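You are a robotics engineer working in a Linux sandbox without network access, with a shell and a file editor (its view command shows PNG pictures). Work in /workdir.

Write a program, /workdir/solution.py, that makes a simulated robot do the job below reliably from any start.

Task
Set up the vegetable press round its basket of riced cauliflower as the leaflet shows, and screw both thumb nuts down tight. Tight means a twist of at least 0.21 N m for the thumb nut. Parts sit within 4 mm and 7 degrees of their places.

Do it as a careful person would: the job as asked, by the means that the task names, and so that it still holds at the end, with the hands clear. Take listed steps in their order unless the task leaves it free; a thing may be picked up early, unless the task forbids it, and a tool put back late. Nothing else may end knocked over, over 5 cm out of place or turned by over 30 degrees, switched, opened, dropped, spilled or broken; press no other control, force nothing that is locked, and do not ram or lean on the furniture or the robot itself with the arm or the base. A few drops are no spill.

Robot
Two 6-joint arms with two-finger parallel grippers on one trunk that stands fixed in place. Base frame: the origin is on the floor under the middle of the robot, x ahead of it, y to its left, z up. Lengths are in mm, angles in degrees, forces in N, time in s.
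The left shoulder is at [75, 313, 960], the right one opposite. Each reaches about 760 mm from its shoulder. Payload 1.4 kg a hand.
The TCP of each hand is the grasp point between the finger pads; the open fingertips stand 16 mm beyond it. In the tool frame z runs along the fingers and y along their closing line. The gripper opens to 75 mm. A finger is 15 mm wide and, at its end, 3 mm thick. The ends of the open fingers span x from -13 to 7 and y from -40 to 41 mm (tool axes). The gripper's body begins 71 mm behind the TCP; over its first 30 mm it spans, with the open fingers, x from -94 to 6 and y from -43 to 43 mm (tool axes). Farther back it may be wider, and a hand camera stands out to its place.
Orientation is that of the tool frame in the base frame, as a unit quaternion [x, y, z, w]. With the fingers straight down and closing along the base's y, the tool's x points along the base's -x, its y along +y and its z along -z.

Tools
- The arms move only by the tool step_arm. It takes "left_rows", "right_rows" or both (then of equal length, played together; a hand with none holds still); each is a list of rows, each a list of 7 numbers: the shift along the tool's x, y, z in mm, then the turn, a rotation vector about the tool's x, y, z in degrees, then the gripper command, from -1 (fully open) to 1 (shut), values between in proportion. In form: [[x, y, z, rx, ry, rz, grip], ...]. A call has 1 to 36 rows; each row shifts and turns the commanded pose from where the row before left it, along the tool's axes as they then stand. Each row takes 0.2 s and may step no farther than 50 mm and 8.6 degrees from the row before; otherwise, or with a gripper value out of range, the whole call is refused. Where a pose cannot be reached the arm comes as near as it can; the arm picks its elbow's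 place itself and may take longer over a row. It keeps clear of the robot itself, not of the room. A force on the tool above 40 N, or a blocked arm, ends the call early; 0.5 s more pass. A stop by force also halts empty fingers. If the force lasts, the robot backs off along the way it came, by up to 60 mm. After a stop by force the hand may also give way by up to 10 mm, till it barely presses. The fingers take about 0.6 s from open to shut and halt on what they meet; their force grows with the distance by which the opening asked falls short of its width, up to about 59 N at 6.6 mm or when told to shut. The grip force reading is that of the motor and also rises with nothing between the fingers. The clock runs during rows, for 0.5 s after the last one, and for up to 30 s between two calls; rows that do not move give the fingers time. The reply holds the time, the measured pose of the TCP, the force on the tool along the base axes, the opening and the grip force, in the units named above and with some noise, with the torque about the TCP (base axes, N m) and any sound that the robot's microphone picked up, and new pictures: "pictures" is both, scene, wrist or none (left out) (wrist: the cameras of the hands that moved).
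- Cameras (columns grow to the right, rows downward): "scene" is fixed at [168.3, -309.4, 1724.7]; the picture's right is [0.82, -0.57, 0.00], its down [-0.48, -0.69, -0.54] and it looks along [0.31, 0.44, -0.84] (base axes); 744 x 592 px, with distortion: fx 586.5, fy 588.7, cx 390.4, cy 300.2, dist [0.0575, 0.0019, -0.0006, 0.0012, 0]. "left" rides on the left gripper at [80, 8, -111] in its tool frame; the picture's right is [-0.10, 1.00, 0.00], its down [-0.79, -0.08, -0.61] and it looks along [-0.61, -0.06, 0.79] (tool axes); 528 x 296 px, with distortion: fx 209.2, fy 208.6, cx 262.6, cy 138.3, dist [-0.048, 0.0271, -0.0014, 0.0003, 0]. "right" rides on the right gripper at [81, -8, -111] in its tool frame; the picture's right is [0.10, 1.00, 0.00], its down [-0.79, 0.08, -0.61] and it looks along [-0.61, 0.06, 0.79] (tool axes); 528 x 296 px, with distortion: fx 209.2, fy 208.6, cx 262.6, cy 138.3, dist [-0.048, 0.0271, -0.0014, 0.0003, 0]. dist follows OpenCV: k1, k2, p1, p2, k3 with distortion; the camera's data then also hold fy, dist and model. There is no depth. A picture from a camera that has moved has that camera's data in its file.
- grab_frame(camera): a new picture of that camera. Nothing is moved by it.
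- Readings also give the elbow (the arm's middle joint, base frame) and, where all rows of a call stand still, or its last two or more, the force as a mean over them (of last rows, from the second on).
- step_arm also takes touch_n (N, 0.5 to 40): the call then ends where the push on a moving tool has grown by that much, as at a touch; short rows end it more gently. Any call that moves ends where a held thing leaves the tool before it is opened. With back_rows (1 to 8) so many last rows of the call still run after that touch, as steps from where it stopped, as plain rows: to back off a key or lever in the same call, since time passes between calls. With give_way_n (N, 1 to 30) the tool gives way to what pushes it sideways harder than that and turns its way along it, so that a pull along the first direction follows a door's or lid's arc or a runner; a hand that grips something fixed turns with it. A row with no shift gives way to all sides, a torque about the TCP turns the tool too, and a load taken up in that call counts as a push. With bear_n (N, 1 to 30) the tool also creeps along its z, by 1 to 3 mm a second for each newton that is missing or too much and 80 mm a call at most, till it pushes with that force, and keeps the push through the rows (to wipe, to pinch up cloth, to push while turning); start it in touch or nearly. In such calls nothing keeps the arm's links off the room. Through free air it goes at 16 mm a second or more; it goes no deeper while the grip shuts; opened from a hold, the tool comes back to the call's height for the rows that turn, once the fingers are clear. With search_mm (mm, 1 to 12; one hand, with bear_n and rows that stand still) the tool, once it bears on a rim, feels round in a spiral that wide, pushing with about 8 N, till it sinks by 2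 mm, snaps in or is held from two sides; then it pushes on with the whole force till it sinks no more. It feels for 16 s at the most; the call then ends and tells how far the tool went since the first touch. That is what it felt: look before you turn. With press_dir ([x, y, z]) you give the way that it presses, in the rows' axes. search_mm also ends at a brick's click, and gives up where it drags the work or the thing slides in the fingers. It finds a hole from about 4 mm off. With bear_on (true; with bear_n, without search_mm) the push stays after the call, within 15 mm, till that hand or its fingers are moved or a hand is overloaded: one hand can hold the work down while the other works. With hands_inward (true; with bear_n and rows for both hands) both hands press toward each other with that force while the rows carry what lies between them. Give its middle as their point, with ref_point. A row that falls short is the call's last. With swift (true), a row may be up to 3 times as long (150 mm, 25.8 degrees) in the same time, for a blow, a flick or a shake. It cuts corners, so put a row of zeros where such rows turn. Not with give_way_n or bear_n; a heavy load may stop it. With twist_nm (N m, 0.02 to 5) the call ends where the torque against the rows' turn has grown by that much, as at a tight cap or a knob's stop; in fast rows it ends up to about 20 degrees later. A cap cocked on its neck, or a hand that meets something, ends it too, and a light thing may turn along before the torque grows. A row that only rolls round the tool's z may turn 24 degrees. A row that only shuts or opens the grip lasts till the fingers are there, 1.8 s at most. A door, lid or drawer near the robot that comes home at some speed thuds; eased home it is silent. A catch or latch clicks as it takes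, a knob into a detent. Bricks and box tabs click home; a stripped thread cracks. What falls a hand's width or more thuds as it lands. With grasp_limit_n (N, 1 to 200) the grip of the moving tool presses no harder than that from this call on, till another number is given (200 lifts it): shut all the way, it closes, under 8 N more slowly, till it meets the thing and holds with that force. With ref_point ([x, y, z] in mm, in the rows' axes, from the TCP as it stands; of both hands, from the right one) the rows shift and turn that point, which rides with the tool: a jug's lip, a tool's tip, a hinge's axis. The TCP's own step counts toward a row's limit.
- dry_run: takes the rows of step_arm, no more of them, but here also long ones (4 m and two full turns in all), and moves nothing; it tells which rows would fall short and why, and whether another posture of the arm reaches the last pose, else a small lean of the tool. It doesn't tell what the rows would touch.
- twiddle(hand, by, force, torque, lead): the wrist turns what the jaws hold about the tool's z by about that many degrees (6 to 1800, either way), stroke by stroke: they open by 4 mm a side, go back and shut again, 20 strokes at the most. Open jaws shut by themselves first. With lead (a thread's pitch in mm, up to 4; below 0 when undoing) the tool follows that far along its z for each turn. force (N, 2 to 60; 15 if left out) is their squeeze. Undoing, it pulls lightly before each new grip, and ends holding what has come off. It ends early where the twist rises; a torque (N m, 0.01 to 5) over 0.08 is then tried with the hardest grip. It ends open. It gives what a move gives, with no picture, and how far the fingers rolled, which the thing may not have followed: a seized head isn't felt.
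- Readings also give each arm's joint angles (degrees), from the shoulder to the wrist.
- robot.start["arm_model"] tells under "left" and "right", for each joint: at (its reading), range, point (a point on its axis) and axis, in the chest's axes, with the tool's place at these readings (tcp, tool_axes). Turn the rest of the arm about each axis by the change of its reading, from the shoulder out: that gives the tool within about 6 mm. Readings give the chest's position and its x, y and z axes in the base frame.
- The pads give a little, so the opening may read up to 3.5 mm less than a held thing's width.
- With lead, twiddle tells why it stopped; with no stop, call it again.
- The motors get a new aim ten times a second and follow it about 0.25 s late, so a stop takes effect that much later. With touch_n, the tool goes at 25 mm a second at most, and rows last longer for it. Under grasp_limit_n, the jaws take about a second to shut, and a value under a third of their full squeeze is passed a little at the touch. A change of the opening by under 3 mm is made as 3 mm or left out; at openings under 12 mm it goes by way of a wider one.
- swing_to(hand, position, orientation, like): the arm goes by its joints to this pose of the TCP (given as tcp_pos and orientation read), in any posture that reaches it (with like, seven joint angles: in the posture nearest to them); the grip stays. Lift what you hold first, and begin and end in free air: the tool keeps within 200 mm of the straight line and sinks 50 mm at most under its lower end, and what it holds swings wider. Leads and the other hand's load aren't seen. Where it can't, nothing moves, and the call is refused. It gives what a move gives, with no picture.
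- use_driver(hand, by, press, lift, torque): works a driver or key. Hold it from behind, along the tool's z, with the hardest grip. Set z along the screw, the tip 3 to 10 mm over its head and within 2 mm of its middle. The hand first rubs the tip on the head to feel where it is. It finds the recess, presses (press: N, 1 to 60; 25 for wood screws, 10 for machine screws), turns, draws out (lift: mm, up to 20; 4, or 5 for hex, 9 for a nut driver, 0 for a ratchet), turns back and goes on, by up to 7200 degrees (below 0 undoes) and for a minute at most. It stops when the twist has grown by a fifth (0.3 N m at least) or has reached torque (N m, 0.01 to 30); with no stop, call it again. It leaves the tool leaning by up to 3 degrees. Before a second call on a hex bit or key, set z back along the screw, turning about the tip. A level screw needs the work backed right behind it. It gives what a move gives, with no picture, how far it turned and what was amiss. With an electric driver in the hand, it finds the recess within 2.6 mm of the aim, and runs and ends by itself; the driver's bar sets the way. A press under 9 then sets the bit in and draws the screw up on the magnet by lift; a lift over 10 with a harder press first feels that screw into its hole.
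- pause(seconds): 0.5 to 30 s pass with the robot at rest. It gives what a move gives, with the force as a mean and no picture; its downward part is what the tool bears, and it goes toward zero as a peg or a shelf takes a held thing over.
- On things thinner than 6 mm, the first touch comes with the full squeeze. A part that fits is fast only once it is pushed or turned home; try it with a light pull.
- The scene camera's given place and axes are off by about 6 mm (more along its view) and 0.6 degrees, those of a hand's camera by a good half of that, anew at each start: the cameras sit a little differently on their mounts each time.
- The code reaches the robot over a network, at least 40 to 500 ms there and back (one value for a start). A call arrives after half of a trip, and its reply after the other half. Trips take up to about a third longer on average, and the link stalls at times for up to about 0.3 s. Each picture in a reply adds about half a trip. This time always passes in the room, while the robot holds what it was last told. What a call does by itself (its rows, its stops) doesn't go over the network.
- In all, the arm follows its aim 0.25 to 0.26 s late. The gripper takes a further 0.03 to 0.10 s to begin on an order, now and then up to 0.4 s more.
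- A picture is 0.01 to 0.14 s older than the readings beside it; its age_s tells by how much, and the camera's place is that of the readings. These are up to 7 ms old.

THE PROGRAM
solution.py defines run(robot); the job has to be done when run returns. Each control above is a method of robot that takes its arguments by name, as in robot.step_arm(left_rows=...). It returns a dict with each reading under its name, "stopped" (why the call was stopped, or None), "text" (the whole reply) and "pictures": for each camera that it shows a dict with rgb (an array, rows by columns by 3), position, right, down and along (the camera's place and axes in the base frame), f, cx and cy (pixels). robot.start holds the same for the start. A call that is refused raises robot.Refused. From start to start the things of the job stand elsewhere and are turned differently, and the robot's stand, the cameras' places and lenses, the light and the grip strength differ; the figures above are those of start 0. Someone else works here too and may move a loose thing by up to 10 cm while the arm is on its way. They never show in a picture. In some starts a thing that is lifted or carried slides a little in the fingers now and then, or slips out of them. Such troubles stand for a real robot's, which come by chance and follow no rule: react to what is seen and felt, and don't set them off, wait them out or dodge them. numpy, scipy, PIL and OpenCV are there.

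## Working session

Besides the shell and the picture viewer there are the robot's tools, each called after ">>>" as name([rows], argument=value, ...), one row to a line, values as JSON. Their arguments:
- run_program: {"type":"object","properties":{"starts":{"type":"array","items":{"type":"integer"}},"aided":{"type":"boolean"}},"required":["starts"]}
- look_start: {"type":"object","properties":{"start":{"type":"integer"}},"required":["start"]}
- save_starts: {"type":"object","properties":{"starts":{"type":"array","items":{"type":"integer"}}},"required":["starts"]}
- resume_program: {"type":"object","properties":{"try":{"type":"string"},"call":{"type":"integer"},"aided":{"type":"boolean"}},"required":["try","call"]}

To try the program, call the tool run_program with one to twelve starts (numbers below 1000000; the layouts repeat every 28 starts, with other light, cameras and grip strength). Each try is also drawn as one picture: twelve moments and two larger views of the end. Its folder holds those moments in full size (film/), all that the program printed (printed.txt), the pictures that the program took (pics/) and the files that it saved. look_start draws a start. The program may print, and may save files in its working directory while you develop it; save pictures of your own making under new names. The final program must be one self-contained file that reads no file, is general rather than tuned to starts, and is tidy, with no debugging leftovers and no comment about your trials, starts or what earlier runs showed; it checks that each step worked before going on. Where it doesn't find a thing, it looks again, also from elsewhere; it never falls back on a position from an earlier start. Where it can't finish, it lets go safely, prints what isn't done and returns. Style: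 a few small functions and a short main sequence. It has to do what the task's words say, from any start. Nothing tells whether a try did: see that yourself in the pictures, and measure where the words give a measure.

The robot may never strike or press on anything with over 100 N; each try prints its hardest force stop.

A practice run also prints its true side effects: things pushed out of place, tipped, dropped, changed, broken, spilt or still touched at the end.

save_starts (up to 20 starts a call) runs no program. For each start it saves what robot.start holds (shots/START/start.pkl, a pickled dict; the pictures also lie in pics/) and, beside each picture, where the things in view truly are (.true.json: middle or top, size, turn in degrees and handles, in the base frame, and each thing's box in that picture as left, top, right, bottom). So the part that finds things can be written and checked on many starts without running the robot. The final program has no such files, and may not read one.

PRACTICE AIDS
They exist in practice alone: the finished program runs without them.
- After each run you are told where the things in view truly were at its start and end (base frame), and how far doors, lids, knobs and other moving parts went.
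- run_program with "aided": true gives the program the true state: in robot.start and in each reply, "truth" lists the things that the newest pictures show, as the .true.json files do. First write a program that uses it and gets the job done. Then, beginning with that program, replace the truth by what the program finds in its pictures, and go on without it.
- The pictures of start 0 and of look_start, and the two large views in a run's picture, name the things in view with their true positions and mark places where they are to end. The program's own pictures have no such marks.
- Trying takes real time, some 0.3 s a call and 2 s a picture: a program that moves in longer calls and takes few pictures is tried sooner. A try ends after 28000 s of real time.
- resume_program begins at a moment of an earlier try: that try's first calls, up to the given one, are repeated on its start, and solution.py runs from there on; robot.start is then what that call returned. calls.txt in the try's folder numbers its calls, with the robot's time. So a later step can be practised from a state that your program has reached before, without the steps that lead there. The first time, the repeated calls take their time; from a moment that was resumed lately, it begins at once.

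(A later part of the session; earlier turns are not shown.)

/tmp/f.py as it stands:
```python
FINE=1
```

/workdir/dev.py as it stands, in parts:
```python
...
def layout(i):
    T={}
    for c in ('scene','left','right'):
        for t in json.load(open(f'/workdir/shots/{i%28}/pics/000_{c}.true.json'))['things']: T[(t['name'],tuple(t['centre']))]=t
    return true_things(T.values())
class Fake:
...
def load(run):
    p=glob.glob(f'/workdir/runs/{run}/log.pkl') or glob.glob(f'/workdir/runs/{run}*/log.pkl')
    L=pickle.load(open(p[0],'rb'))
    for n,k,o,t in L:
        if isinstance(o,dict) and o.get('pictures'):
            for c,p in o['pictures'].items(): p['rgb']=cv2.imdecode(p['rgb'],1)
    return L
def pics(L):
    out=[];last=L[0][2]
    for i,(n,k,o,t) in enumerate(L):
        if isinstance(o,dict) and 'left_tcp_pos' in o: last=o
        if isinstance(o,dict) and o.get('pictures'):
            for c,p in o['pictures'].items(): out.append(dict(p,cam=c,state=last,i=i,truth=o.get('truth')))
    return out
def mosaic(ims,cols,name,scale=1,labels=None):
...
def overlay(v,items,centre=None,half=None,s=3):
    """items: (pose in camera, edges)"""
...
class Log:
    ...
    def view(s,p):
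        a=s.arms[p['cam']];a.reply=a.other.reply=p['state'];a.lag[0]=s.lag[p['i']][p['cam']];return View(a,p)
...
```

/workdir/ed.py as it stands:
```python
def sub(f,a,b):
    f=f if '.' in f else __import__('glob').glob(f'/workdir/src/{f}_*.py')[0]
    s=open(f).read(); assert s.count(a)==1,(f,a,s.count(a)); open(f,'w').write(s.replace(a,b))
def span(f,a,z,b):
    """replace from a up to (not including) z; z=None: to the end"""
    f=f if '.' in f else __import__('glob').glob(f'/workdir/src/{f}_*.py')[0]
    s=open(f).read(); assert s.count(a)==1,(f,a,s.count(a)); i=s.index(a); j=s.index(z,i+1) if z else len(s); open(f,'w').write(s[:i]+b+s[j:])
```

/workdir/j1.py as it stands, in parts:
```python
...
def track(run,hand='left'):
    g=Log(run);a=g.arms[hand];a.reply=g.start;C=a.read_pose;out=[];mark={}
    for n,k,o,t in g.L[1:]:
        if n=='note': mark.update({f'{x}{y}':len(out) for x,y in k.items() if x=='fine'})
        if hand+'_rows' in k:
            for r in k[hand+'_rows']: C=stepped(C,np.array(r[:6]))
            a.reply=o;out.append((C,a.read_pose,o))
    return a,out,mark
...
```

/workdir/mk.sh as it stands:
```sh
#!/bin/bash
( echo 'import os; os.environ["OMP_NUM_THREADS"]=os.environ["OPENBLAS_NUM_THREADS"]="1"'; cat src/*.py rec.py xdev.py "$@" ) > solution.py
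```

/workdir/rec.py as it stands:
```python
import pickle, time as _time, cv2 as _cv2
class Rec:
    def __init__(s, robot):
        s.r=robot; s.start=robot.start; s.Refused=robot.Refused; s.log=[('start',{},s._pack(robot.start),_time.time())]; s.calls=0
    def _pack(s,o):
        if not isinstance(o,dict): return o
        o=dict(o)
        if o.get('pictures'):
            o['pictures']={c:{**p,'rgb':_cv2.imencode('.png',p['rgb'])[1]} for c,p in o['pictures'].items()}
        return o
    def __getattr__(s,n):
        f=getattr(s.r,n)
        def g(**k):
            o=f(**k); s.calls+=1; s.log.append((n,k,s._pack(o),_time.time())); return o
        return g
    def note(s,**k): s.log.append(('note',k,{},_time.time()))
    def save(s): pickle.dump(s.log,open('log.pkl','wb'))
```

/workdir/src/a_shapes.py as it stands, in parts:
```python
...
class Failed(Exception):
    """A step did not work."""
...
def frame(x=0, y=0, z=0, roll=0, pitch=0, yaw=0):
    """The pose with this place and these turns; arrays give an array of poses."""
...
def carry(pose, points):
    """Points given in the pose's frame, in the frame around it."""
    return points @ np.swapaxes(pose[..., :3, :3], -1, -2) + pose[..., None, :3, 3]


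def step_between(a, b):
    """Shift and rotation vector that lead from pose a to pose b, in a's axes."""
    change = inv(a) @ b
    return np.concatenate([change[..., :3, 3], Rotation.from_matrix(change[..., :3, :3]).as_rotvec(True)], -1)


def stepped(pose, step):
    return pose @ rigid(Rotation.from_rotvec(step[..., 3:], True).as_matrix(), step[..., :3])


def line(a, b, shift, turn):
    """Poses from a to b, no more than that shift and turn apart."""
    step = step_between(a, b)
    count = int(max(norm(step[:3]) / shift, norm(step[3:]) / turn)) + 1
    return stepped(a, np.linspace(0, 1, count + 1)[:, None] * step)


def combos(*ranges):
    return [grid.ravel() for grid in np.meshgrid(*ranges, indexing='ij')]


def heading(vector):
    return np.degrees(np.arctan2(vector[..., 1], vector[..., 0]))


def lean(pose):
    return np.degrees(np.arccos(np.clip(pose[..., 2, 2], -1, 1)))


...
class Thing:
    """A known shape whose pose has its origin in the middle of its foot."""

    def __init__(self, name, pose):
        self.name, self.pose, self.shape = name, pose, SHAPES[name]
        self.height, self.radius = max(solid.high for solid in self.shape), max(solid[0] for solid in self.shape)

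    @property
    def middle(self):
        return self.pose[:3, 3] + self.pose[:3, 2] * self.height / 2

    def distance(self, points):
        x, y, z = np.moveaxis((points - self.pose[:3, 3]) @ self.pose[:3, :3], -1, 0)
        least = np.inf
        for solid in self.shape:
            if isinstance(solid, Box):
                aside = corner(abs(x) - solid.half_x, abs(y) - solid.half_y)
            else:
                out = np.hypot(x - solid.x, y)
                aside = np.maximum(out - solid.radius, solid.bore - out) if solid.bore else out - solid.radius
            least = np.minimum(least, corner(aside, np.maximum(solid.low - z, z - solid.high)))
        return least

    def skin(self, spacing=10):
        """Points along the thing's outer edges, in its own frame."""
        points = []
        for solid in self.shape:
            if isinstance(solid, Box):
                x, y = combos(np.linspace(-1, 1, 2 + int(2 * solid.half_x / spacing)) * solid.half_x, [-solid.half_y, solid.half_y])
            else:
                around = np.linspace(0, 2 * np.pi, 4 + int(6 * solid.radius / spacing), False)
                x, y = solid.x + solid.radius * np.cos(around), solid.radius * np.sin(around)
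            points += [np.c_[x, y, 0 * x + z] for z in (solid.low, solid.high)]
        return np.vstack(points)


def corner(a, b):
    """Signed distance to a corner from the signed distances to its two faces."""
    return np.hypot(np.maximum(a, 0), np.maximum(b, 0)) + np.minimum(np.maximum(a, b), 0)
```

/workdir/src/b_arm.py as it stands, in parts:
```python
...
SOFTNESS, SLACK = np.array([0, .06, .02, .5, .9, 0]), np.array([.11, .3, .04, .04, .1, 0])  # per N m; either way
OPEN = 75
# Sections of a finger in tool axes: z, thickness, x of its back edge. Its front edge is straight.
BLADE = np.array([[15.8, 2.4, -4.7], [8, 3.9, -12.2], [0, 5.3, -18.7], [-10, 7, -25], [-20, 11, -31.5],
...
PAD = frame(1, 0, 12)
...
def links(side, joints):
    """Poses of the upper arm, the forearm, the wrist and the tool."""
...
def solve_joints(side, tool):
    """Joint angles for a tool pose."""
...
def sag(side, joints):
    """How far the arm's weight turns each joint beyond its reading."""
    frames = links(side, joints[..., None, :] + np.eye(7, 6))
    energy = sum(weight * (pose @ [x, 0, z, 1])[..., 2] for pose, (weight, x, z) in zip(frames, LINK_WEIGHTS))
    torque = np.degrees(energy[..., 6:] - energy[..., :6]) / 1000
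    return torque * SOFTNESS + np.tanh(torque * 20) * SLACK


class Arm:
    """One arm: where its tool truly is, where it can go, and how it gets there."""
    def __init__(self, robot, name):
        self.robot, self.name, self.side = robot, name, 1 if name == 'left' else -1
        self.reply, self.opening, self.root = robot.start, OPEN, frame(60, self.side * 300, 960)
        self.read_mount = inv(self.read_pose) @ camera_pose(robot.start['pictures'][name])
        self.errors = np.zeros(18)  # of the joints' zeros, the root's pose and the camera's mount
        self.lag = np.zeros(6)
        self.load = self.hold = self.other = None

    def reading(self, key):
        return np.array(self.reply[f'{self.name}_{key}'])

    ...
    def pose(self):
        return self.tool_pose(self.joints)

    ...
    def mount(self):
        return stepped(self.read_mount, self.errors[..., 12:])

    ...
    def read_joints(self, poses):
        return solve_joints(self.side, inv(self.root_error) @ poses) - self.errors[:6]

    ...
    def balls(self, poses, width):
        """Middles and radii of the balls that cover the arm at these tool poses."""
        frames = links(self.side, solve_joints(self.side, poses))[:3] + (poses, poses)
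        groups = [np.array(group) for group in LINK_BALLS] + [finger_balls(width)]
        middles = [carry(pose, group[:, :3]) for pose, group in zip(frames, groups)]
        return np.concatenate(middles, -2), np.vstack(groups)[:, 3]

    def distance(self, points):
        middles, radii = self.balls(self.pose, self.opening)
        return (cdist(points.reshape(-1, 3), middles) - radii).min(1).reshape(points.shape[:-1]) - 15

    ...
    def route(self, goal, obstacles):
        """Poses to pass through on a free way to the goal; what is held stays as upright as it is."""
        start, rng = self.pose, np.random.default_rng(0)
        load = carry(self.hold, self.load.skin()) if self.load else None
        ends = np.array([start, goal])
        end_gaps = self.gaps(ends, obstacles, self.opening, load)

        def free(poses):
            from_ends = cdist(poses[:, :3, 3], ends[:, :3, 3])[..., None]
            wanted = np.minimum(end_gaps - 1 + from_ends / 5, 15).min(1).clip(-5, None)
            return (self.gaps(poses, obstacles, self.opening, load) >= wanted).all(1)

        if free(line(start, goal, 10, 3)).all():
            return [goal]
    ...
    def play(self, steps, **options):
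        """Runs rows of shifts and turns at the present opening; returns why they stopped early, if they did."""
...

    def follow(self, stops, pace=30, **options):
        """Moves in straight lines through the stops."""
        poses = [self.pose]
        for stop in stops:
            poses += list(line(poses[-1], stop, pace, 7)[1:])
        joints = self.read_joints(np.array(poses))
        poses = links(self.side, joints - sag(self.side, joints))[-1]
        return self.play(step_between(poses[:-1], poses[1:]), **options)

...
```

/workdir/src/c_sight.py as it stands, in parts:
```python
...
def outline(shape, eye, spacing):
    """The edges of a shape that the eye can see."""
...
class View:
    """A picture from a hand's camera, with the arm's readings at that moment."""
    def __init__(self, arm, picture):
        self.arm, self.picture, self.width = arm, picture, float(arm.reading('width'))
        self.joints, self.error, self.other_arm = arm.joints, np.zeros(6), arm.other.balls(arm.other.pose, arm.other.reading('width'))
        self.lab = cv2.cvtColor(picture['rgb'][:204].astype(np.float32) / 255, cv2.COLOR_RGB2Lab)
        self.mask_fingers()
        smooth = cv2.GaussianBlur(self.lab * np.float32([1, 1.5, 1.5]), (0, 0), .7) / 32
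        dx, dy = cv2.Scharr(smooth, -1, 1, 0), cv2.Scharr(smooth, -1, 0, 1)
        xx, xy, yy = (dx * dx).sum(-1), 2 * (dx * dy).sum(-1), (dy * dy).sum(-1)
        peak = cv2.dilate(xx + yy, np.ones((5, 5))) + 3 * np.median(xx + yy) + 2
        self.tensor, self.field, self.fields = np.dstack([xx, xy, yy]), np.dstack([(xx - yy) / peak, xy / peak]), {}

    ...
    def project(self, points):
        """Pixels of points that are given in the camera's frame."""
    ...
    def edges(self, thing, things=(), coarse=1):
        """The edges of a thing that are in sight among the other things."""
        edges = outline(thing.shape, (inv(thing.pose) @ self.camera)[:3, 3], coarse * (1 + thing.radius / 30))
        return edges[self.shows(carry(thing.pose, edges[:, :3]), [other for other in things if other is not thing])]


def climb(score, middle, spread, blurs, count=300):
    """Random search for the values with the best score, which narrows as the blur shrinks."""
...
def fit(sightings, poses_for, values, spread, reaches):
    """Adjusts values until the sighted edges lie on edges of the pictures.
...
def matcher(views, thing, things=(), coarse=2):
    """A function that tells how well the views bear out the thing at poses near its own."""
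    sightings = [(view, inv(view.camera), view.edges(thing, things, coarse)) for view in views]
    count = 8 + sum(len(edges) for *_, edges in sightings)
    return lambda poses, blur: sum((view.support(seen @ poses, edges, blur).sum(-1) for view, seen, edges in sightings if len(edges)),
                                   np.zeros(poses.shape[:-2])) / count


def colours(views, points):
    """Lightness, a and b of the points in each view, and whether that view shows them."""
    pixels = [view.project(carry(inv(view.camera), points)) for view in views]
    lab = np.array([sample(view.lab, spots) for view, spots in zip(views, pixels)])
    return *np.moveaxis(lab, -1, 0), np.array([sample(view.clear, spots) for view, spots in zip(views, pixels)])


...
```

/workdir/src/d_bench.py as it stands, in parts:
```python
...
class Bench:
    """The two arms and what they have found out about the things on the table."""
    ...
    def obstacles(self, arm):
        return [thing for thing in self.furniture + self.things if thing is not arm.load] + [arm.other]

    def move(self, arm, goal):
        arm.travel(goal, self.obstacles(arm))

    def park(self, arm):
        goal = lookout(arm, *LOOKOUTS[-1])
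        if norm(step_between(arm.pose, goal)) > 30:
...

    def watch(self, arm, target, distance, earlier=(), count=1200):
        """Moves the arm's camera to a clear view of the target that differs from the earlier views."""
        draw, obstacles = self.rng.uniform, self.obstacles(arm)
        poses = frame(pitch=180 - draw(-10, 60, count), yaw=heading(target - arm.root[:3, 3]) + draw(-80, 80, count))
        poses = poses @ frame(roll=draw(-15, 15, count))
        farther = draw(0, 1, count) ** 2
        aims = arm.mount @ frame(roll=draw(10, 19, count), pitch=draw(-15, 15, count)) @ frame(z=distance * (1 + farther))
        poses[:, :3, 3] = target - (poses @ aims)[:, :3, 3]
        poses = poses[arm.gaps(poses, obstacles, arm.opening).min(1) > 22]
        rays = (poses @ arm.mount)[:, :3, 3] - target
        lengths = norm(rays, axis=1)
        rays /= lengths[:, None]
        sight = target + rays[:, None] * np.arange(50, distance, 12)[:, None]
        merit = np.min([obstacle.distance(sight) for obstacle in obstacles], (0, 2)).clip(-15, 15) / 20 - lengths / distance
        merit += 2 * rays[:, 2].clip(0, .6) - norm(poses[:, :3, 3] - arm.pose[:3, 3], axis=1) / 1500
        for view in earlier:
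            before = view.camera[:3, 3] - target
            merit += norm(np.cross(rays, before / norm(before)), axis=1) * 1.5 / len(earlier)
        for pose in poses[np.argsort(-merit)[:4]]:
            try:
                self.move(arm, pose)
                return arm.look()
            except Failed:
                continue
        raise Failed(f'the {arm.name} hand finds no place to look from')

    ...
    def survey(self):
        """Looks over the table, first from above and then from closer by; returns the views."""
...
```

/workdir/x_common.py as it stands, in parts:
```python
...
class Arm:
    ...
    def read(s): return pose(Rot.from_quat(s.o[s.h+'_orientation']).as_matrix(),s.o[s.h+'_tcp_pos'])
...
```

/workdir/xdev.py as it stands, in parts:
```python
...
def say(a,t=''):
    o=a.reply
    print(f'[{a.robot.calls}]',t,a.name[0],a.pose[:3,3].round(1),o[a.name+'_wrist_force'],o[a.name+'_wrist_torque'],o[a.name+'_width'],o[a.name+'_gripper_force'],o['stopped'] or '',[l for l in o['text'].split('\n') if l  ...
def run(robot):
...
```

View /workdir/v/a.png

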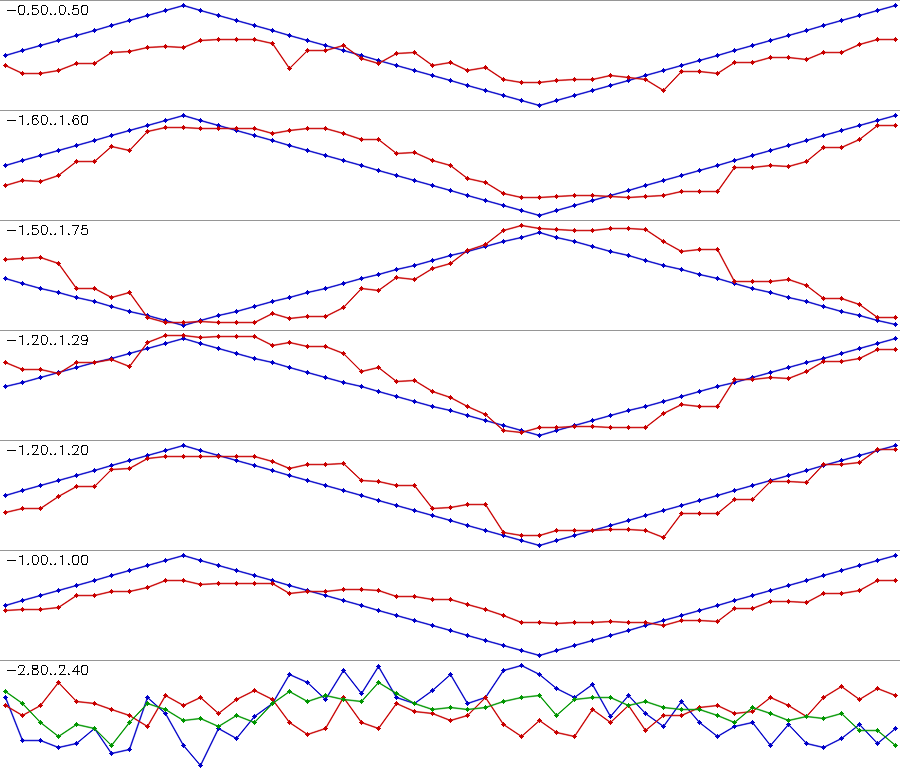

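```bash
cd /workdir
python3 - <<'E'
from ed import *
sub('b',"OPEN = 75\n","FRICTION = np.array([.17, .5, .5, .33, .3, .35])  # how far each joint trails its command\nOPEN = 75\n")
sub('b',"        self.lag = np.zeros(6)\n","        self.lag, self.aim = np.zeros(6), self.motors\n")
sub('b','''    @property
    def joints(self):
        joints = solve_joints(self.side, self.read_pose)
        return joints + sag(self.side, joints) + self.lag
''','''    @property
    def width(self):
        return float(self.reading('width'))

    @property
    def motors(self):
        return solve_joints(self.side, self.read_pose)

    @property
    def joints(self):
        return self.motors + sag(self.side, self.motors) + self.lag
''')
sub('b',"self.balls(self.pose, self.opening)","self.balls(self.pose, self.width)")
sub('b',"self.gaps(ends, obstacles, self.opening, load)","self.gaps(ends, obstacles, self.width, load)")
sub('b',"self.gaps(poses, obstacles, self.opening, load)","self.gaps(poses, obstacles, self.width, load)")
sub('d',"arm.gaps(poses, obstacles, arm.opening)","arm.gaps(poses, obstacles, arm.width)")
sub('c',"float(arm.reading('width'))","arm.width")
sub('c',"arm.other.reading('width')","arm.other.width")
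span('b',"    def follow(self",None,'''    def follow(self, stops, pace=40, **options):
        """Moves in straight lines through the stops, each joint's command leading by its friction."""
        poses = [self.pose]
        for stop in stops:
            poses += list(line(poses[-1], stop, pace, 7)[1:])
        joints, lead, aims = self.read_joints(np.array(poses)), 0, [links(self.side, self.aim)[-1]]
        for change, motors in zip(np.diff(joints, axis=0), joints[1:] - sag(self.side, joints[1:]) - self.lag):
            lead = np.clip(lead + 2 * change, -FRICTION, FRICTION)
            aims += list(line(aims[-1], links(self.side, motors + lead)[-1], 49, 8.5)[1:])
        stopped = self.play(step_between(np.array(aims[:-1]), np.array(aims[1:])), **options)
        self.aim = self.motors if stopped else np.clip(motors + lead, self.motors - FRICTION, self.motors + FRICTION)
        return stopped

    def settle(self, goal, within=1.2):
        """Repeats a move until the tool is that near to the goal."""
        for _ in range(8):
            miss = step_between(self.pose, goal)
            if norm(miss[:3]) < within and norm(miss[3:]) < within:
                break
            self.follow([goal])

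    def travel(self, goal, obstacles):
        if self.follow(self.route(goal, obstacles)):
            raise Failed(f'the {self.name} arm met something')

    def set_opening(self, opening, **options):
        self.opening = opening
        self.play(np.zeros((1, 6)), **options)

    def look(self):
        self.play(np.zeros((1, 6)), pictures='wrist')
        return View(self, self.reply['pictures'][self.name])
''')
span('a',"    def skin(self","def corner(",'''    def skin(self):
        """Points on the top and the bottom of each solid, in the thing's own frame."""
        points = []
        for solid in self.shape:
            if isinstance(solid, Box):
                x, y = combos(np.linspace(-solid.half_x, solid.half_x, 20), [-solid.half_y, 0, solid.half_y])
            else:
                out, around = combos(np.arange(solid.radius, solid.bore, -22), np.linspace(0, 2 * np.pi, 4 + int(solid.radius / 3), False))
                x, y = solid.x + out * np.cos(around), out * np.sin(around)
            points += [np.c_[x, y, 0 * x + z] for z in (solid.low, solid.high)]
        return np.vstack(points)

    def nudged(self, values):
        """The pose after a shift and a turn about the thing's middle, in its own axes."""
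        return stepped(self.pose @ frame(z=self.height / 2), values) @ frame(z=-self.height / 2)


''')
sub('c','''def colours(''','''VIEW_SPREAD = np.array([.8, .8, .8, .15, .15, .15])


def refine(views, thing, things, spread, blurs):
    """Moves the thing, within about the spread, to where the views show it; returns how well they do."""
    match, rough = matcher(views, thing, things), Thing(thing.name, thing.pose)
    nudge = climb(lambda nudges, blur: match(rough.nudged(nudges), blur) - .004 * ((nudges / spread) ** 2).sum(1), np.zeros(6), spread, blurs)
    thing.pose, cameras = rough.nudged(nudge), np.array([view.camera for view in views])
    values = fit([(view, view.edges(thing, things)) for view in views],
                 lambda values: inv(stepped(cameras, values[6:].reshape(-1, 6))) @ rough.nudged(values[:6]),
                 np.r_[nudge, np.zeros(6 * len(views))], np.r_[spread, np.tile(VIEW_SPREAD, len(views) - 1), VIEW_SPREAD / 4], (2, 1.5, 1.5, 1))
    thing.pose = rough.nudged(values[:6])
    return matcher(views, thing, things)(thing.pose, 1)


def colours(''')
E
cat > src/e_handling.py <<'E'


# ---------------------------------------------------------------- taking and placing

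# How thick a part is where it is gripped, how high, how deep the fingers reach beyond, and how far off its axis.
Grip = namedtuple('Grip', 'width height depth aside along', defaults=((0,), (0,)))
GRIPS = {
    'drip pan': Grip(3.5, 24, 12, (66.2, -66.2)),
    'drain grid': Grip(4.2, 24, 8, (48.1, -48.1)),
    'basket': Grip(3, 74, 16, (43.5, -43.5)),
    'press plate': Grip(21, 26, 6),
    'pusher block': Grip(42, 44, 8),
    'cross bar': Grip(36, 12, 4, along=(0, 20, -20)),
    'spring': Grip(17, 26, 6),
    'collar': Grip(22, 7.5, 0),
    'thumb nut': Grip(31, 17, 3),
}
# Height of each part's foot above the table: where it first meets the press, and in its place.
SEATS = {'drip pan': (30, 24), 'drain grid': (48, 27), 'basket': (51, 34), 'press plate': (108, 80.5), 'pusher block': (114.5, 93),
         'cross bar': (235, 153), 'spring': (235, 171), 'collar': (235, 207), 'thumb nut': (235, 233)}
BACK_OFF = frame(z=-45)


def holds(name):
    """Poses of the part in the tool's frame in which it can be held, and their drawbacks."""
    grip = GRIPS[name]
    tilt, aside, along = combos(np.arange(-10, 111, 5), grip.aside, grip.along)
    tools = frame(along, aside, grip.height, pitch=202 - tilt) @ frame(z=grip.depth, pitch=-22) @ inv(PAD)
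    return inv(tools), ((tilt - 22) / 70) ** 2 + abs(along) / 100


def spins(name):
    """Turns that leave the part looking the same."""
    return frame(yaw=np.arange(0, 360, 180 if name == 'cross bar' else 10))


def risks(arm, ways, obstacles, width):
    """How cramped the arm is along each way (the first axis runs along it); infinite where it cannot pass."""
    gaps = arm.gaps(ways, obstacles, width).min(0)
    return np.where((gaps > [6, 3, -1.5]).all(-1), np.exp(-gaps / [30, 12, 3]) @ [2, 2, .5], np.inf)


def taking(bench, arm, part, some_holds):
    """For each hold, the best pose of the tool to take the part and its risk."""
    tools = part.pose @ spins(part.name) @ inv(some_holds)[:, None]
    risk = risks(arm, np.array([tools, tools @ BACK_OFF, frame(z=30) @ tools]), bench.obstacles(arm)[:-1], GRIPS[part.name].width + 20)
    return tools[np.arange(len(tools)), risk.argmin(1)], risk.min(1)


def placing(bench, arm, part, goal, rise, some_holds):
    """For each hold, the best pose of the tool to set the part down from that high over the goal, and its risk."""
    tools = goal @ spins(part.name) @ inv(some_holds)[:, None]
    ways = np.array([tools @ frame(z=-25)] + [frame(z=z) @ tools for z in np.linspace(0, rise, 3)])
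    risk = risks(arm, ways, [thing for thing in bench.obstacles(arm)[:-1] if thing is not part], GRIPS[part.name].width + 8)
    return tools[np.arange(len(tools)), risk.argmin(1)], risk.min(1)
E
cat >> xdev.py <<'E'
def which(r):
    return min(range(28),key=lambda i:norm(layout(i)[0].pose[:2,3]-r.base.pose[:2,3])+sum(min(norm(t.pose[:2,3]-b.pose[:2,3]) for b in r.boards) for t in layout(i) if t.name=='board'))
def seed(b,n):
    L=layout(n);B=min([L[0].pose,L[0].pose@frame(yaw=180)],key=lambda P:norm(P-b.base.pose));b.truth_frame=M=frame(*(b.base.pose-B)[:3,3])
    b.loose=[Thing(t.name,M@t.pose) for t in L if t.name in GRIPS];print('shift',M[:2,3],heading(b.base.pose[:3,0])-heading(B[:3,0]))
def checkpoint(b,tag):
    r=b.arms[0].robot;keep=[a.reply for a in b.arms]
    for a in b.arms: a.robot=None;a.reply={k:v for k,v in a.reply.items() if k!='pictures'}
    things=lambda L:[(t.name,t.pose) for t in L]
    S=dict(calls=r.calls,arms=[{k:v for k,v in a.__dict__.items() if k not in('other','load','robot')} for a in b.arms],loads=[b.loose.index(a.load) if a.load else None for a in b.arms],base=b.base.pose,**{k:things(getattr(b,k)) for k in('furniture','boards','loose','fitted')})
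    for a,k in zip(b.arms,keep): a.robot=r;a.reply=k
    os.makedirs('ck',exist_ok=True);pickle.dump(S,open(f'ck/{r.calls}.pkl','wb'));print('CK',r.calls,tag)
def restore(r,path):
    S=pickle.load(open(path,'rb'));b=Bench.__new__(Bench);b.arms=(Arm.__new__(Arm),Arm.__new__(Arm));b.rng=np.random.default_rng(0);b.base=Thing('base',S['base'])
    for k in('furniture','boards','loose','fitted'): setattr(b,k,[Thing(*t) for t in S[k]])
    for a,o,d,l in zip(b.arms,b.arms[::-1],S['arms'],S['loads']): a.__dict__.update(d,robot=r,other=o,load=None if l is None else b.loose[l])
    if r is not None: r.calls=S['calls']
    return b
def resumed(r):
    """the checkpoint whose readings are those of robot.start"""
    import glob
    if r.start['time']<5: return None
    def d(p):
        o=max((a['reply'] for a in pickle.load(open(p,'rb'))['arms']),key=lambda o:o['time'])
        return sum(norm(np.subtract(o[h+'_tcp_pos'],r.start[h+'_tcp_pos'])) for h in('left','right'))+abs(o['time']-r.start['time'])/5
    p=min(glob.glob('/workdir/runs/*/ck/*.pkl'),key=d);print('resumed',p[14:],round(d(p),1));return restore(r,p)
E
cat > p1.py <<'E'
from dev import *
for i in range(28):
    L=layout(i);b=Bench(Fake(i));b.base=L[0];b.boards=sorted([t for t in L if t.name=='board'],key=lambda t:-t.pose[1,3]);b.loose=[t for t in L if t.name in GRIPS]
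    b.furniture+=[t for t in L if t.name=='leaflet']+[Thing('wall', b.boards[-1].pose @ frame(y=-390))]
    s=f'{i:2d}';t0=time.time()
    for n,(mouth,seat) in SEATS.items():
        goals=sorted([b.base.pose@frame(x,0,seat) for x in ((96,-96) if n in('spring','collar','thumb nut') else (0,))],key=lambda g:-g[1,3])
        for part,goal in zip(sorted([t for t in b.loose if t.name==n],key=lambda t:-t.pose[1,3]),goals):
            H,c=holds(n);res=[];low=max(seat,mouth-30)
            for a in b.arms:
                r1=taking(b,a,part,H)[1];r2=placing(b,a,part,frame(z=low-seat)@goal,mouth-low+12,H)[1];r=r1+r2+c;k=r.argmin();res.append((r[k],a.name[0],180-lean(H[k]),r1.min(),r2.min()))
            r=min(res);s+=f" {n.split()[-1][:3]}:"+(f"{r[1]}{r[2]:.0f}/{r[0]:.1f}" if r[0]<99 else f"X({min(x[3] for x in res):.1f},{min(x[4] for x in res):.1f})")
            b.loose.remove(part);part.pose=goal;b.fitted.append(part)
    print(s,f'{time.time()-t0:.0f}s')
E
python3 p1.py
```

```text
 0 pan:l20/0.7 gri:l25/0.4 bas:l55/0.6 pla:l35/0.2 blo:l20/0.1 bar:X(0.2,0.0) spr:l35/0.1 spr:l45/0.3 col:l25/0.4 col:l50/0.5 nut:l30/0.1 nut:r55/0.5 3s
 1 pan:l20/0.6 gri:l25/0.4 bas:r25/0.2 pla:r30/0.2 blo:l5/0.5 bar:r40/0.6 spr:l30/0.1 spr:r40/0.3 col:l25/0.4 col:r45/0.5 nut:l25/0.1 nut:r30/0.1 4s
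 2 pan:l20/0.7 gri:l25/0.4 bas:r25/0.2 pla:r25/0.1 blo:l20/0.1 bar:r40/0.7 spr:l30/0.1 spr:r30/0.1 col:l40/0.6 col:r30/0.5 nut:l35/0.1 nut:r40/0.2 4s
 3 pan:l20/0.6 gri:l25/0.4 bas:r35/0.2 pla:r30/0.2 blo:l20/0.2 bar:X(0.1,0.0) spr:l25/0.1 spr:r45/0.6 col:l20/0.3 col:l35/0.5 nut:l90/4.4 nut:l35/0.2 3s
 4 pan:l15/0.7 gri:l30/0.4 bas:r45/0.3 pla:r35/0.2 blo:l20/0.1 bar:r40/0.6 spr:l35/0.1 spr:r45/0.9 col:l30/0.4 col:r25/0.4 nut:l35/0.1 nut:r30/0.1 3s
 5 pan:l15/0.7 gri:l30/0.4 bas:r25/0.2 pla:r20/0.2 blo:l20/0.1 bar:r25/0.6 spr:l25/0.1 spr:r25/0.1 col:l25/0.6 col:r40/0.7 nut:l35/0.1 nut:X(inf,0.0) 4s
 6 pan:l20/0.6 gri:l25/0.4 bas:r35/0.2 pla:r30/0.2 blo:l10/2.7 bar:r40/1.1 spr:l25/0.1 spr:r30/0.1 col:l35/0.6 col:r35/0.5 nut:l35/0.1 nut:r35/0.2 4s
 7 pan:l20/0.6 gri:l25/0.4 bas:r45/0.4 pla:l30/0.2 blo:l15/0.1 bar:r50/1.6 spr:l30/0.1 spr:r35/0.1 col:X(inf,0.1) col:l20/0.4 nut:l75/1.2 nut:r35/0.1 4s
 8 pan:l20/0.6 gri:l30/0.4 bas:r25/0.2 pla:r30/0.2 blo:l20/0.1 bar:r40/0.7 spr:l30/0.1 spr:r30/0.1 col:l25/0.4 col:r25/0.4 nut:l30/0.1 nut:r30/0.1 4s
 9 pan:l20/0.6 gri:l25/0.4 bas:r25/0.2 pla:r30/0.2 blo:l20/0.2 bar:X(0.1,0.0) spr:l30/0.1 spr:r30/0.1 col:l25/0.4 col:l35/0.6 nut:l30/0.1 nut:l45/3.3 4s
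10 pan:l10/0.7 gri:l30/0.4 bas:r40/0.3 pla:l35/0.2 blo:l10/0.5 bar:X(0.2,0.0) spr:l25/0.1 spr:r45/0.6 col:l20/0.4 col:l20/0.4 nut:l25/0.1 nut:r50/1.7 3s
11 pan:l20/0.6 gri:l25/0.4 bas:r25/0.2 pla:r30/0.2 blo:l20/0.1 bar:r50/1.9 spr:l30/0.1 spr:r40/0.3 col:l35/0.5 col:r40/0.6 nut:l35/0.1 nut:r30/0.1 4s
12 pan:l35/0.8 gri:l35/0.4 bas:r25/0.2 pla:r20/0.2 blo:l10/0.6 bar:r20/1.1 spr:l30/0.1 spr:r30/0.1 col:l20/0.3 col:r45/0.4 nut:l25/0.1 nut:r45/0.5 4s
13 pan:l15/0.7 gri:l25/0.4 bas:r25/0.2 pla:r25/0.2 blo:l20/0.2 bar:r30/0.6 spr:l35/0.1 spr:X(inf,0.0) col:l30/0.4 col:l20/0.5 nut:l35/0.1 nut:r50/0.6 4s
14 pan:l20/0.7 gri:l25/0.4 bas:r45/0.4 pla:l40/0.3 blo:l25/0.1 bar:X(0.1,0.0) spr:l35/0.1 spr:l35/0.2 col:l35/0.5 col:l20/0.4 nut:l35/0.1 nut:l30/0.1 3s
15 pan:l10/0.8 gri:l40/0.5 bas:r20/0.3 pla:r30/0.2 blo:l10/0.5 bar:X(0.1,0.0) spr:l25/0.1 spr:X(inf,0.0) col:l20/0.4 col:l35/0.4 nut:l25/0.1 nut:r45/0.6 4s
16 pan:l55/3.8 gri:l40/0.6 bas:r25/0.2 pla:r10/1.3 blo:r40/0.3 bar:X(0.1,0.1) spr:l55/1.2 spr:r35/0.1 col:l45/0.6 col:r30/0.4 nut:l35/0.1 nut:r30/0.3 3s
17 pan:l20/0.7 gri:l25/0.4 bas:r40/0.3 pla:r40/0.3 blo:l30/0.2 bar:X(0.2,0.0) spr:l35/0.1 spr:l50/0.5 col:l20/0.3 col:l45/0.8 nut:l45/0.4 nut:l45/0.6 3s
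18 pan:l20/0.6 gri:l25/0.4 bas:r45/0.3 pla:l40/0.3 blo:l20/0.1 bar:X(0.6,0.2) spr:X(inf,0.0) spr:r40/0.2 col:l30/2.1 col:r40/0.6 nut:X(inf,0.0) nut:r40/0.2 3s
19 pan:l15/0.7 gri:l35/0.4 bas:r25/0.2 pla:r30/0.2 blo:l25/0.1 bar:r40/0.8 spr:X(inf,0.0) spr:r30/0.1 col:X(0.3,0.1) col:r25/0.4 nut:l35/0.1 nut:r65/0.5 3s
20 pan:l20/0.6 gri:l25/0.4 bas:r35/0.2 pla:r25/0.2 blo:l5/0.6 bar:r30/1.4 spr:l25/0.1 spr:X(inf,0.0) col:l20/0.3 col:r50/0.5 nut:l25/0.8 nut:l35/0.5 4s
21 pan:l15/0.7 gri:l25/0.4 bas:r35/0.2 pla:r35/0.2 blo:l25/0.2 bar:r40/0.9 spr:l35/0.1 spr:r35/0.2 col:l30/0.4 col:r30/0.4 nut:l35/0.1 nut:r30/0.1 3s
22 pan:l20/0.6 gri:l25/0.4 bas:r30/0.2 pla:l30/0.2 blo:l5/0.6 bar:r40/0.9 spr:X(inf,0.0) spr:l30/0.1 col:l15/0.5 col:r35/0.5 nut:l10/1.1 nut:r40/0.3 4s
23 pan:l20/0.7 gri:l25/0.4 bas:r40/0.3 pla:r45/0.4 blo:l25/0.1 bar:X(0.1,0.0) spr:l35/0.1 spr:r40/0.3 col:l35/0.5 col:r35/0.5 nut:l35/0.1 nut:l75/1.0 3s
24 pan:l20/0.6 gri:l25/0.4 bas:r45/0.4 pla:l35/0.2 blo:l25/0.2 bar:X(0.1,0.3) spr:l30/0.1 spr:r35/0.2 col:l40/0.8 col:r40/0.6 nut:l25/0.1 nut:X(inf,0.0) 3s
25 pan:l20/0.7 gri:l25/0.4 bas:r25/0.2 pla:r25/0.1 blo:l20/0.1 bar:X(0.1,0.1) spr:X(inf,0.0) spr:r30/0.1 col:l20/0.4 col:l30/0.4 nut:l90/1.8 nut:l40/0.4 3s
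26 pan:l20/0.6 gri:l35/0.4 bas:r25/0.2 pla:r30/0.2 blo:l20/0.1 bar:r40/0.6 spr:l30/0.1 spr:r30/0.1 col:l25/0.4 col:r35/0.3 nut:l30/0.1 nut:r30/0.1 3s
27 pan:l20/0.6 gri:l25/0.4 bas:r25/0.2 pla:r25/0.1 blo:l25/0.3 bar:r35/0.5 spr:l25/0.1 spr:r30/0.1 col:l20/0.4 col:l35/0.4 nut:l50/1.8 nut:r30/0.1 4s
```

```bash
cd /workdir && cat > x7.py <<'E'
def shot(r,tag,v,*things):
    r.note(shot=tag,call=v.call,items=[(t.name,inv(v.camera)@t.pose) for t in things])
_look=Arm.look
def look(a):
    v=_look(a);v.call=len(a.robot.log)-1;return v
Arm.look=look
def pick(b,part,goal):
    r=b.arms[0].robot;n=part.name;mouth,seat=SEATS[n];H,c=holds(n);res=[];low=max(seat,mouth-30)
    for a in b.arms:
        T1,r1=taking(b,a,part,H);T2,r2=placing(b,a,part,frame(z=low-seat)@goal,mouth-low+12,H);k=(r1+r2+c).argmin();res.append(((r1+r2+c)[k],a.side,a,H[k],T1[k],T2[k]))
    risk,_,a,hold,T1,T2=min(res);b.park(a.other);a.set_opening(75)
    print('==',n,a.name,round(180-lean(hold)),round(risk,1));truth=part.middle
    V=[]
    for k in range(2): V.append(b.watch(a,part.middle,165+part.radius*.6,V))
    S=np.array([3,3,1.5,.5,.5,2 if n=='cross bar' else .01])
    m=refine(V,part,b.things,S,[4,3,2,2,1,1]);print('  seen',round(m,2),part.middle-truth)
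    T1=taking(b,a,part,hold[None])[0][0];rel=inv(part.pose)@T1
    b.move(a,T1@BACK_OFF);V.append(a.look());m=refine(V,part,b.things,S,[2,1,1]);print('  hover',round(m,2),part.middle-truth)
    for v in V: shot(r,'pre',v,part)
    T1=part.pose@rel;a.set_opening(GRIPS[n].width+20);a.follow([T1@frame(z=-10)],pace=10);a.follow([T1],pace=4);c0=r.calls;a.settle(T1);say(a,f'  at{r.calls-c0} {step_between(T1,a.pose)[:3]}')
    a.set_opening(0);say(a,'  shut');a.load,a.hold=part,inv(a.pose)@part.pose;a.hold[1,3]=hold[1,3]
    a.follow([frame(z=40)@a.pose],pace=10);inhand(b,a,'lift')
    return a,T2
def inhand(b,a,tag):
    part=a.load;v=a.look();part.pose=a.pose@a.hold;p0=part.nudged(np.zeros(6));mid=frame(z=part.height/2)
    s=1+part.radius/25;m=refine([v],part,b.things,np.array([s,s,s,3,3,2 if part.name=='cross bar' else .01]),[4,3,2,2,1,1]);a.hold=inv(a.pose)@part.pose
    print('  ',tag,round(m,2),step_between(p0@mid,part.pose@mid),a.width);shot(a.robot,tag,v,part,*([b.base]+b.fitted[-1:] if tag!='lift' else []));return v
def place(b,a,goal):
    r=a.robot;part=a.load;n=part.name;mouth,seat=SEATS[n];low=max(seat,mouth-30)
    T=placing(b,a,part,frame(z=low-seat)@goal,mouth-low+12,a.hold[None])[0][0];goal=frame(z=seat-low)@T@a.hold
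    at=lambda z:frame(z=z-seat)@goal@inv(a.hold);foot=lambda:(a.pose@a.hold)[:3,3]-goal[:3,3]
    b.move(a,at(mouth+20));inhand(b,a,'over');a.follow([at(mouth+6)],pace=5);a.settle(at(mouth+6));inhand(b,a,'near')
    v=b.watch(a.other,part.pose[:3,3],170+part.radius*.6,[a.look()]);shot(r,'help',v,part,b.base,*b.fitted[-1:]);checkpoint(b,'over '+n)
    if n=='thumb nut': return
    a.follow([at(mouth-8)],pace=2,touch_n=6);say(a,f'  down {foot()}')
    if foot()[2]>mouth-seat-3:
        a.play(np.zeros((3,6)),bear_n=6,search_mm=4,press_dir=list(map(float,-a.pose[2,:3])));a.aim=a.motors;say(a,f'  search {foot()}')
    a.follow([at(low-5)],pace=4,touch_n=8);say(a,f'  seat {foot()}')
    part.pose=a.pose@a.hold
    for h in (a,a.other): shot(r,'seat',h.look(),part)
    a.set_opening(GRIPS[n].width+8);a.load=None;a.follow([a.pose@frame(z=-25),frame(z=30)@a.pose@frame(z=-25)],pace=10);a.set_opening(75)
    b.loose.remove(part);b.fitted.append(part);part.pose=goal;V=[a.look(),a.other.look()]
    m=refine(V,part,b.things,np.array([1,1,4,1,1,.01]),[4,3,2,2,1,1]);print('  end',round(m,2),step_between(goal,part.pose))
    for v in V: shot(r,'end',v,part)
    part.pose=goal
def main(r):
    b=resumed(r)
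    if not b: b=Bench(r);b.survey();seed(b,which(b));checkpoint(b,'survey')
    for n,(mouth,seat) in SEATS.items():
        goals=sorted([b.base.pose@frame(x,0,seat) for x in ((96,-96) if n in('spring','collar','thumb nut') else (0,))],key=lambda g:-g[1,3])
        for goal in goals[sum(t.name==n for t in b.fitted):]:
            a=next((a for a in b.arms if a.load),None) or pick(b,max([t for t in b.loose if t.name==n],key=lambda t:t.pose[1,3]),goal)[0]
            place(b,a,goal)
            if n==LAST: return
E
cat > shots.py <<'E'
"""shots.py run [tags] [first] [count] : crops round the noted things"""
from dev import *
def show(run,tags=None,first=0,count=40,name='a',size=200,cols=7,dots=True,only=None):
    g=Log(run);P={p['i']:p for p in pics(g.L) if p['cam']!='scene'};ims=[];labs=[]
    N=[k for n,k,o,t in g.L if n=='note' and 'shot' in k and (not tags or k['shot'] in tags) and (not only or k['items'][0][0] in only)]
    for k in N[first:][:count]:
        v=g.view(P[k['call']]);T=[Thing(*x) for x in k['items']];px=v.project(carry(T[0].pose,T[0].skin())).clip(-50,580);half=int(np.ptp(px,axis=0).max()*.55+14)
        ims.append(overlay(v,[(t.pose,outline(t.shape,inv(t.pose)[:3,3],2+t.radius/20)) for t in T] if dots else [],(px.max(0)+px.min(0))/2,half,size/2/half));labs.append(f"{k['call']} {k['shot']}")
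    mosaic(ims,cols,name,1,labs);print(len(N),'shots')
if __name__=='__main__':
    a=sys.argv[1:]+[None]*4;show(a[0],a[1] and a[1].split(','),int(a[2] or 0),int(a[3] or 35))
E
echo "LAST='pusher block'" > /tmp/f.py; ./mk.sh x7.py /tmp/f.py
```

```text
(no output)
```

>>> run_program(starts=[8])

```text
start 8: the program crashed; ended at 155 s after 76 calls; force stops 0; side effects: press pan is still touched; picture: runs/011_start8/film.png
truly, at the start (base frame, mm): press base middle [399.0, 101.0, 857.0], turned -165.0 degrees; drip pan middle [526.0, 430.0, 760.0], turned -96.0 degrees; drain grid middle [324.0, 460.0, 760.0], turned -167.0 degrees; press basket middle [459.0, -207.0, 785.0], turned -94.0 degrees; press plate middle [310.0, -196.0, 765.0], turned -94.0 degrees; pusher block middle [338.0, 324.0, 778.0], turned 69.0 degrees; cross bar middle [396.0, -337.0, 757.0], turned -36.0 degrees; spring middle [545.0, 308.0, 766.0], turned 103.0 degrees; spring collar middle [475.0, 279.0, 752.0], turned -96.0 degrees; spring middle [627.0, -167.0, 758.0], turned -6.0 degrees; spring collar middle [427.0, -109.0, 752.0], turned -94.0 degrees; thumb nut middle [421.0, 258.0, 758.0], turned -124.0 degrees; thumb nut middle [314.0, -106.0, 758.0], turned -118.0 degrees; parts board middle [374.0, -206.0, 751.0], turned -94.0 degrees; parts board middle [440.0, 384.0, 751.0], turned -96.0 degrees; press leaflet middle [714.0, 332.0, 873.0], turned -96.0 degrees
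truly, at the end (base frame, mm): press base middle [399.0, 101.0, 857.0], turned -165.0 degrees; drip pan middle [513.0, 427.0, 784.0], turned -95.0 degrees; drain grid middle [324.0, 460.0, 760.0], turned -167.0 degrees; press basket middle [459.0, -207.0, 785.0], turned -94.0 degrees; press plate middle [310.0, -196.0, 765.0], turned -94.0 degrees; pusher block middle [338.0, 324.0, 778.0], turned 69.0 degrees; cross bar middle [396.0, -337.0, 757.0], turned -36.0 degrees; spring middle [545.0, 308.0, 766.0], turned 103.0 degrees; spring collar middle [475.0, 279.0, 752.0], turned -96.0 degrees; spring middle [627.0, -167.0, 758.0], turned -6.0 degrees; spring collar middle [427.0, -109.0, 752.0], turned -94.0 degrees; thumb nut middle [421.0, 258.0, 758.0], turned -124.0 degrees; thumb nut middle [314.0, -106.0, 758.0], turned -118.0 degrees; parts board middle [440.0, 384.0, 751.0], turned -96.0 degrees; press leaflet middle [714.0, 332.0, 873.0], turned -96.0 degrees; parts board middle [374.0, -206.0, 751.0], turned -94.0 degrees
shift [6.55 1.38] -0.5072771025884197
CK 60 survey
== drip pan left 20 0.6
  seen 0.52 [-0.52  0.32 -2.67]
  hover 0.5 [-1.43  1.58 -2.4 ]
[73]   at3 [-0.49  0.18  0.99] l [499.6 374.8 768.1] [2.1, 0.0, -0.2] [0.02, -0.01, 0.01] 23.8 0.0  
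[74]   shut l [499.7 374.9 768. ] [1.5, 0.8, -0.3] [-0.08, 0.05, 0.02] 3.0 55.7  
   lift 0.51 [ 0.46 -1.05  0.18  0.1   0.44 -0.  ] 3.0
Traceback (most recent call last):
  File "solution.py", line 880, in run
    try: main(r)
         ~~~~^^^
  File "solution.py", line 960, in main
    place(b,a,goal)
    ~~~~~^^^^^^^^^^
  File "solution.py", line 939, in place
    b.move(a,at(mouth+20));inhand(b,a,'over');a.follow([at(mouth+6)],pace=5);a.settle(at(mouth+6));inhand(b,a,'near')
    ~~~~~~^^^^^^^^^^^^^^^^
  File "solution.py", line 699, in move
    arm.travel(goal, self.obstacles(arm))
    ~~~~~~~~~~^^^^^^^^^^^^^^^^^^^^^^^^^^^
  File "solution.py", line 358, in travel
    if self.follow(self.route(goal, obstacles)):
                   ~~~~~~~~~~^^^^^^^^^^^^^^^^^
  File "solution.py", line 324, in route
    raise Failed(f'no free way for the {self.name} arm')
<run_path>.Failed: no free way for the left arm
```

```bash
cd /workdir && cat >> dev.py <<'E'
_x=open('/workdir/xdev.py').read();exec(_x[_x.index('def restore'):_x.index('def resumed')])
def trace(run,first,last=None,hand=None):
    L=load(run)
    for i,(n,k,o,t) in list(enumerate(L))[first:last]:
        for h in ('left','right'):
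            if (h+'_rows' in k or k.get('hand')==h) and hand in(None,h):
                print(i,h[0],len(k.get(h+'_rows',[])),*[f'{x}={y}' for x,y in k.items() if 'rows' not in x and x!='press_dir'],o[h+'_tcp_pos'],o[h+'_wrist_force'],o[h+'_width'],o['stopped'] or '')
E
python3 - <<'E'
from dev import *
trace('011_start8',66)
b=restore(None,'runs/011_start8/ck/60.pkl');L=load('011_start8');a=b.arms[0];a.reply=[o for n,k,o,t in L if 'time' in o][-1]
part=b.loose[0];a.load=part;a.hold=a.mount@L[-1][1]['items'][0][1];goal=b.base.pose@frame(z=24)
T=placing(b,a,part,goal,18,a.hold[None]);print(T[1]);T=frame(z=26)@T[0][0]
print(a.gaps(np.array([a.pose,T]),b.obstacles(a),a.width,carry(a.hold,part.skin())),T[:3,3],heading(-T[:3,0]),heading(-a.pose[:3,0]))
print(a.gaps(line(a.pose,T,30,10),b.obstacles(a),a.width,carry(a.hold,part.skin())).T)
E
```

```text
66 l 17 [479.1, 375.2, 807.5] [-1.3, -0.7, -0.1] 74.9 
67 l 1 pictures=wrist [479.2, 375.3, 807.6] [-1.8, -1.5, 0.5] 74.9 
71 l 1 [479.5, 375.0, 807.9] [-1.0, -1.4, -0.7] 23.8 
72 l 4 [487.3, 373.5, 775.8] [-1.7, -1.1, -0.3] 23.8 
73 l 4 [496.5, 369.7, 767.8] [-2.0, 0.2, 0.5] 23.8 
74 l 1 [498.2, 370.4, 767.6] [1.2, 0.2, 1.0] 23.8 
75 l 1 [494.7, 369.1, 765.6] [2.0, 1.8, -0.4] 23.8 
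76 l 1 [494.1, 369.0, 765.2] [2.1, 0.0, -0.2] 23.8 
77 l 1 [494.2, 369.3, 765.2] [1.5, 0.8, -0.3] 3.0 
78 l 5 [483.9, 366.1, 792.6] [0.0, 0.5, -4.3] 3.0 
79 l 1 pictures=wrist [483.9, 366.2, 792.4] [-0.7, 0.4, -2.3] 3.0 
[0.56]
[[294.95  59.44  19.7 ]
 [266.45  36.36  20.22]] [420.08  38.63 813.16] 14.732056138678704 -25.475296609509694
[[294.95 314.54 330.23 341.99 349.77 353.5  353.14 348.69 340.17 327.64 311.16 290.77 266.45]
 [ 59.44  60.99  55.67  56.06  57.86  45.4   19.9   -5.13 -17.17 -11.7  -17.33   6.32  36.36]
 [ 19.7   21.6   10.13  -1.16  -1.36   5.07  11.56  12.95  -5.56  -4.68  -1.74  11.66  20.22]]
```

```bash
cd /workdir && python3 - <<'E'
from j1 import *
for run in ('008_start9','008_start0','008_start17','008_start16'):
  for hand,side in (('left',1),('right',-1)):
    a,out,m=track(run,hand)
    qc=solve_joints(side,np.array([c for c,_,_ in out]));qm=solve_joints(side,np.array([c for _,c,_ in out]));tau=[]
    for q,(c,p,o) in zip(qm,out):
        P=links(side,q+np.eye(6)*.01)[-1];J=np.c_[(P[:,:3,3]-p[:3,3])/1000,Rotation.from_matrix(P[:,:3,:3]@p[:3,:3].T).as_rotvec()]/np.radians(.01)
        tau.append(J@np.r_[o[hand+'_wrist_force'],o[hand+'_wrist_torque']])
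    tau=np.array(tau);d=np.radians(qm-qc)
    print(run,hand,np.array([np.polyfit(d[:,j],tau[:,j],1)[0] for j in range(6)]).round(1),np.array([np.corrcoef(d[:,j],tau[:,j])[0,1] for j in range(6)]),tau.std(0),tau.mean(0))
E
```

```text
008_start9 left [ 13.8 -17.7  33.8 -14.7   2.9   3.2] [ 0.17 -0.4   0.63 -0.27  0.18  0.41] [0.22 0.31 0.51 0.35 0.09 0.04] [ 0.02  0.04  0.05  0.03 -0.01  0.  ]
008_start9 right [ 14.2 -15.8  35.2 -17.   -3.5   4.5] [ 0.43 -0.71  0.74 -0.36 -0.23  0.45] [0.18 0.31 0.68 0.52 0.1  0.09] [-0.02  0.05  0.1   0.1  -0.01  0.02]
008_start0 left [  9.8  -8.6  26.2 -14.6  -0.9   4.8] [ 0.16 -0.18  0.56 -0.34 -0.05  0.52] [0.23 0.34 0.5  0.32 0.09 0.04] [ 0.02  0.1   0.16  0.1  -0.   -0.  ]
008_start0 right [ 14.9 -10.5  34.7  -5.6  -1.4   4.2] [ 0.41 -0.41  0.74 -0.1  -0.12  0.56] [0.25 0.29 0.59 0.49 0.1  0.08] [ 0.07  0.24  0.35  0.27 -0.03  0.  ]
008_start17 left [ 12.9 -11.   38.2  -4.6  -2.1   5.9] [ 0.24 -0.27  0.63 -0.1  -0.12  0.6 ] [0.21 0.29 0.5  0.34 0.09 0.06] [-0.02  0.07  0.12  0.07  0.01  0.  ]
008_start17 right [ 15.9 -20.3  51.7 -10.5   0.5   4. ] [ 0.3  -0.65  0.69 -0.11  0.04  0.47] [0.24 0.33 0.6  0.47 0.09 0.08] [-0.05  0.18  0.27  0.2   0.01 -0.02]
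008_start16 left [ 22.8 -15.6  27.1 -27.   -2.5   7.3] [ 0.19 -0.39  0.52 -0.38 -0.13  0.54] [0.26 0.47 0.7  0.59 0.09 0.07] [ 0.02  0.06  0.04  0.02 -0.01  0.  ]
008_start16 right [  4.5 -14.4  32.1 -10.4  -0.6   2.7] [ 0.15 -0.57  0.81 -0.32 -0.04  0.47] [0.18 0.21 0.5  0.33 0.11 0.06] [ 0.03  0.08  0.1   0.02  0.   -0.02]
```

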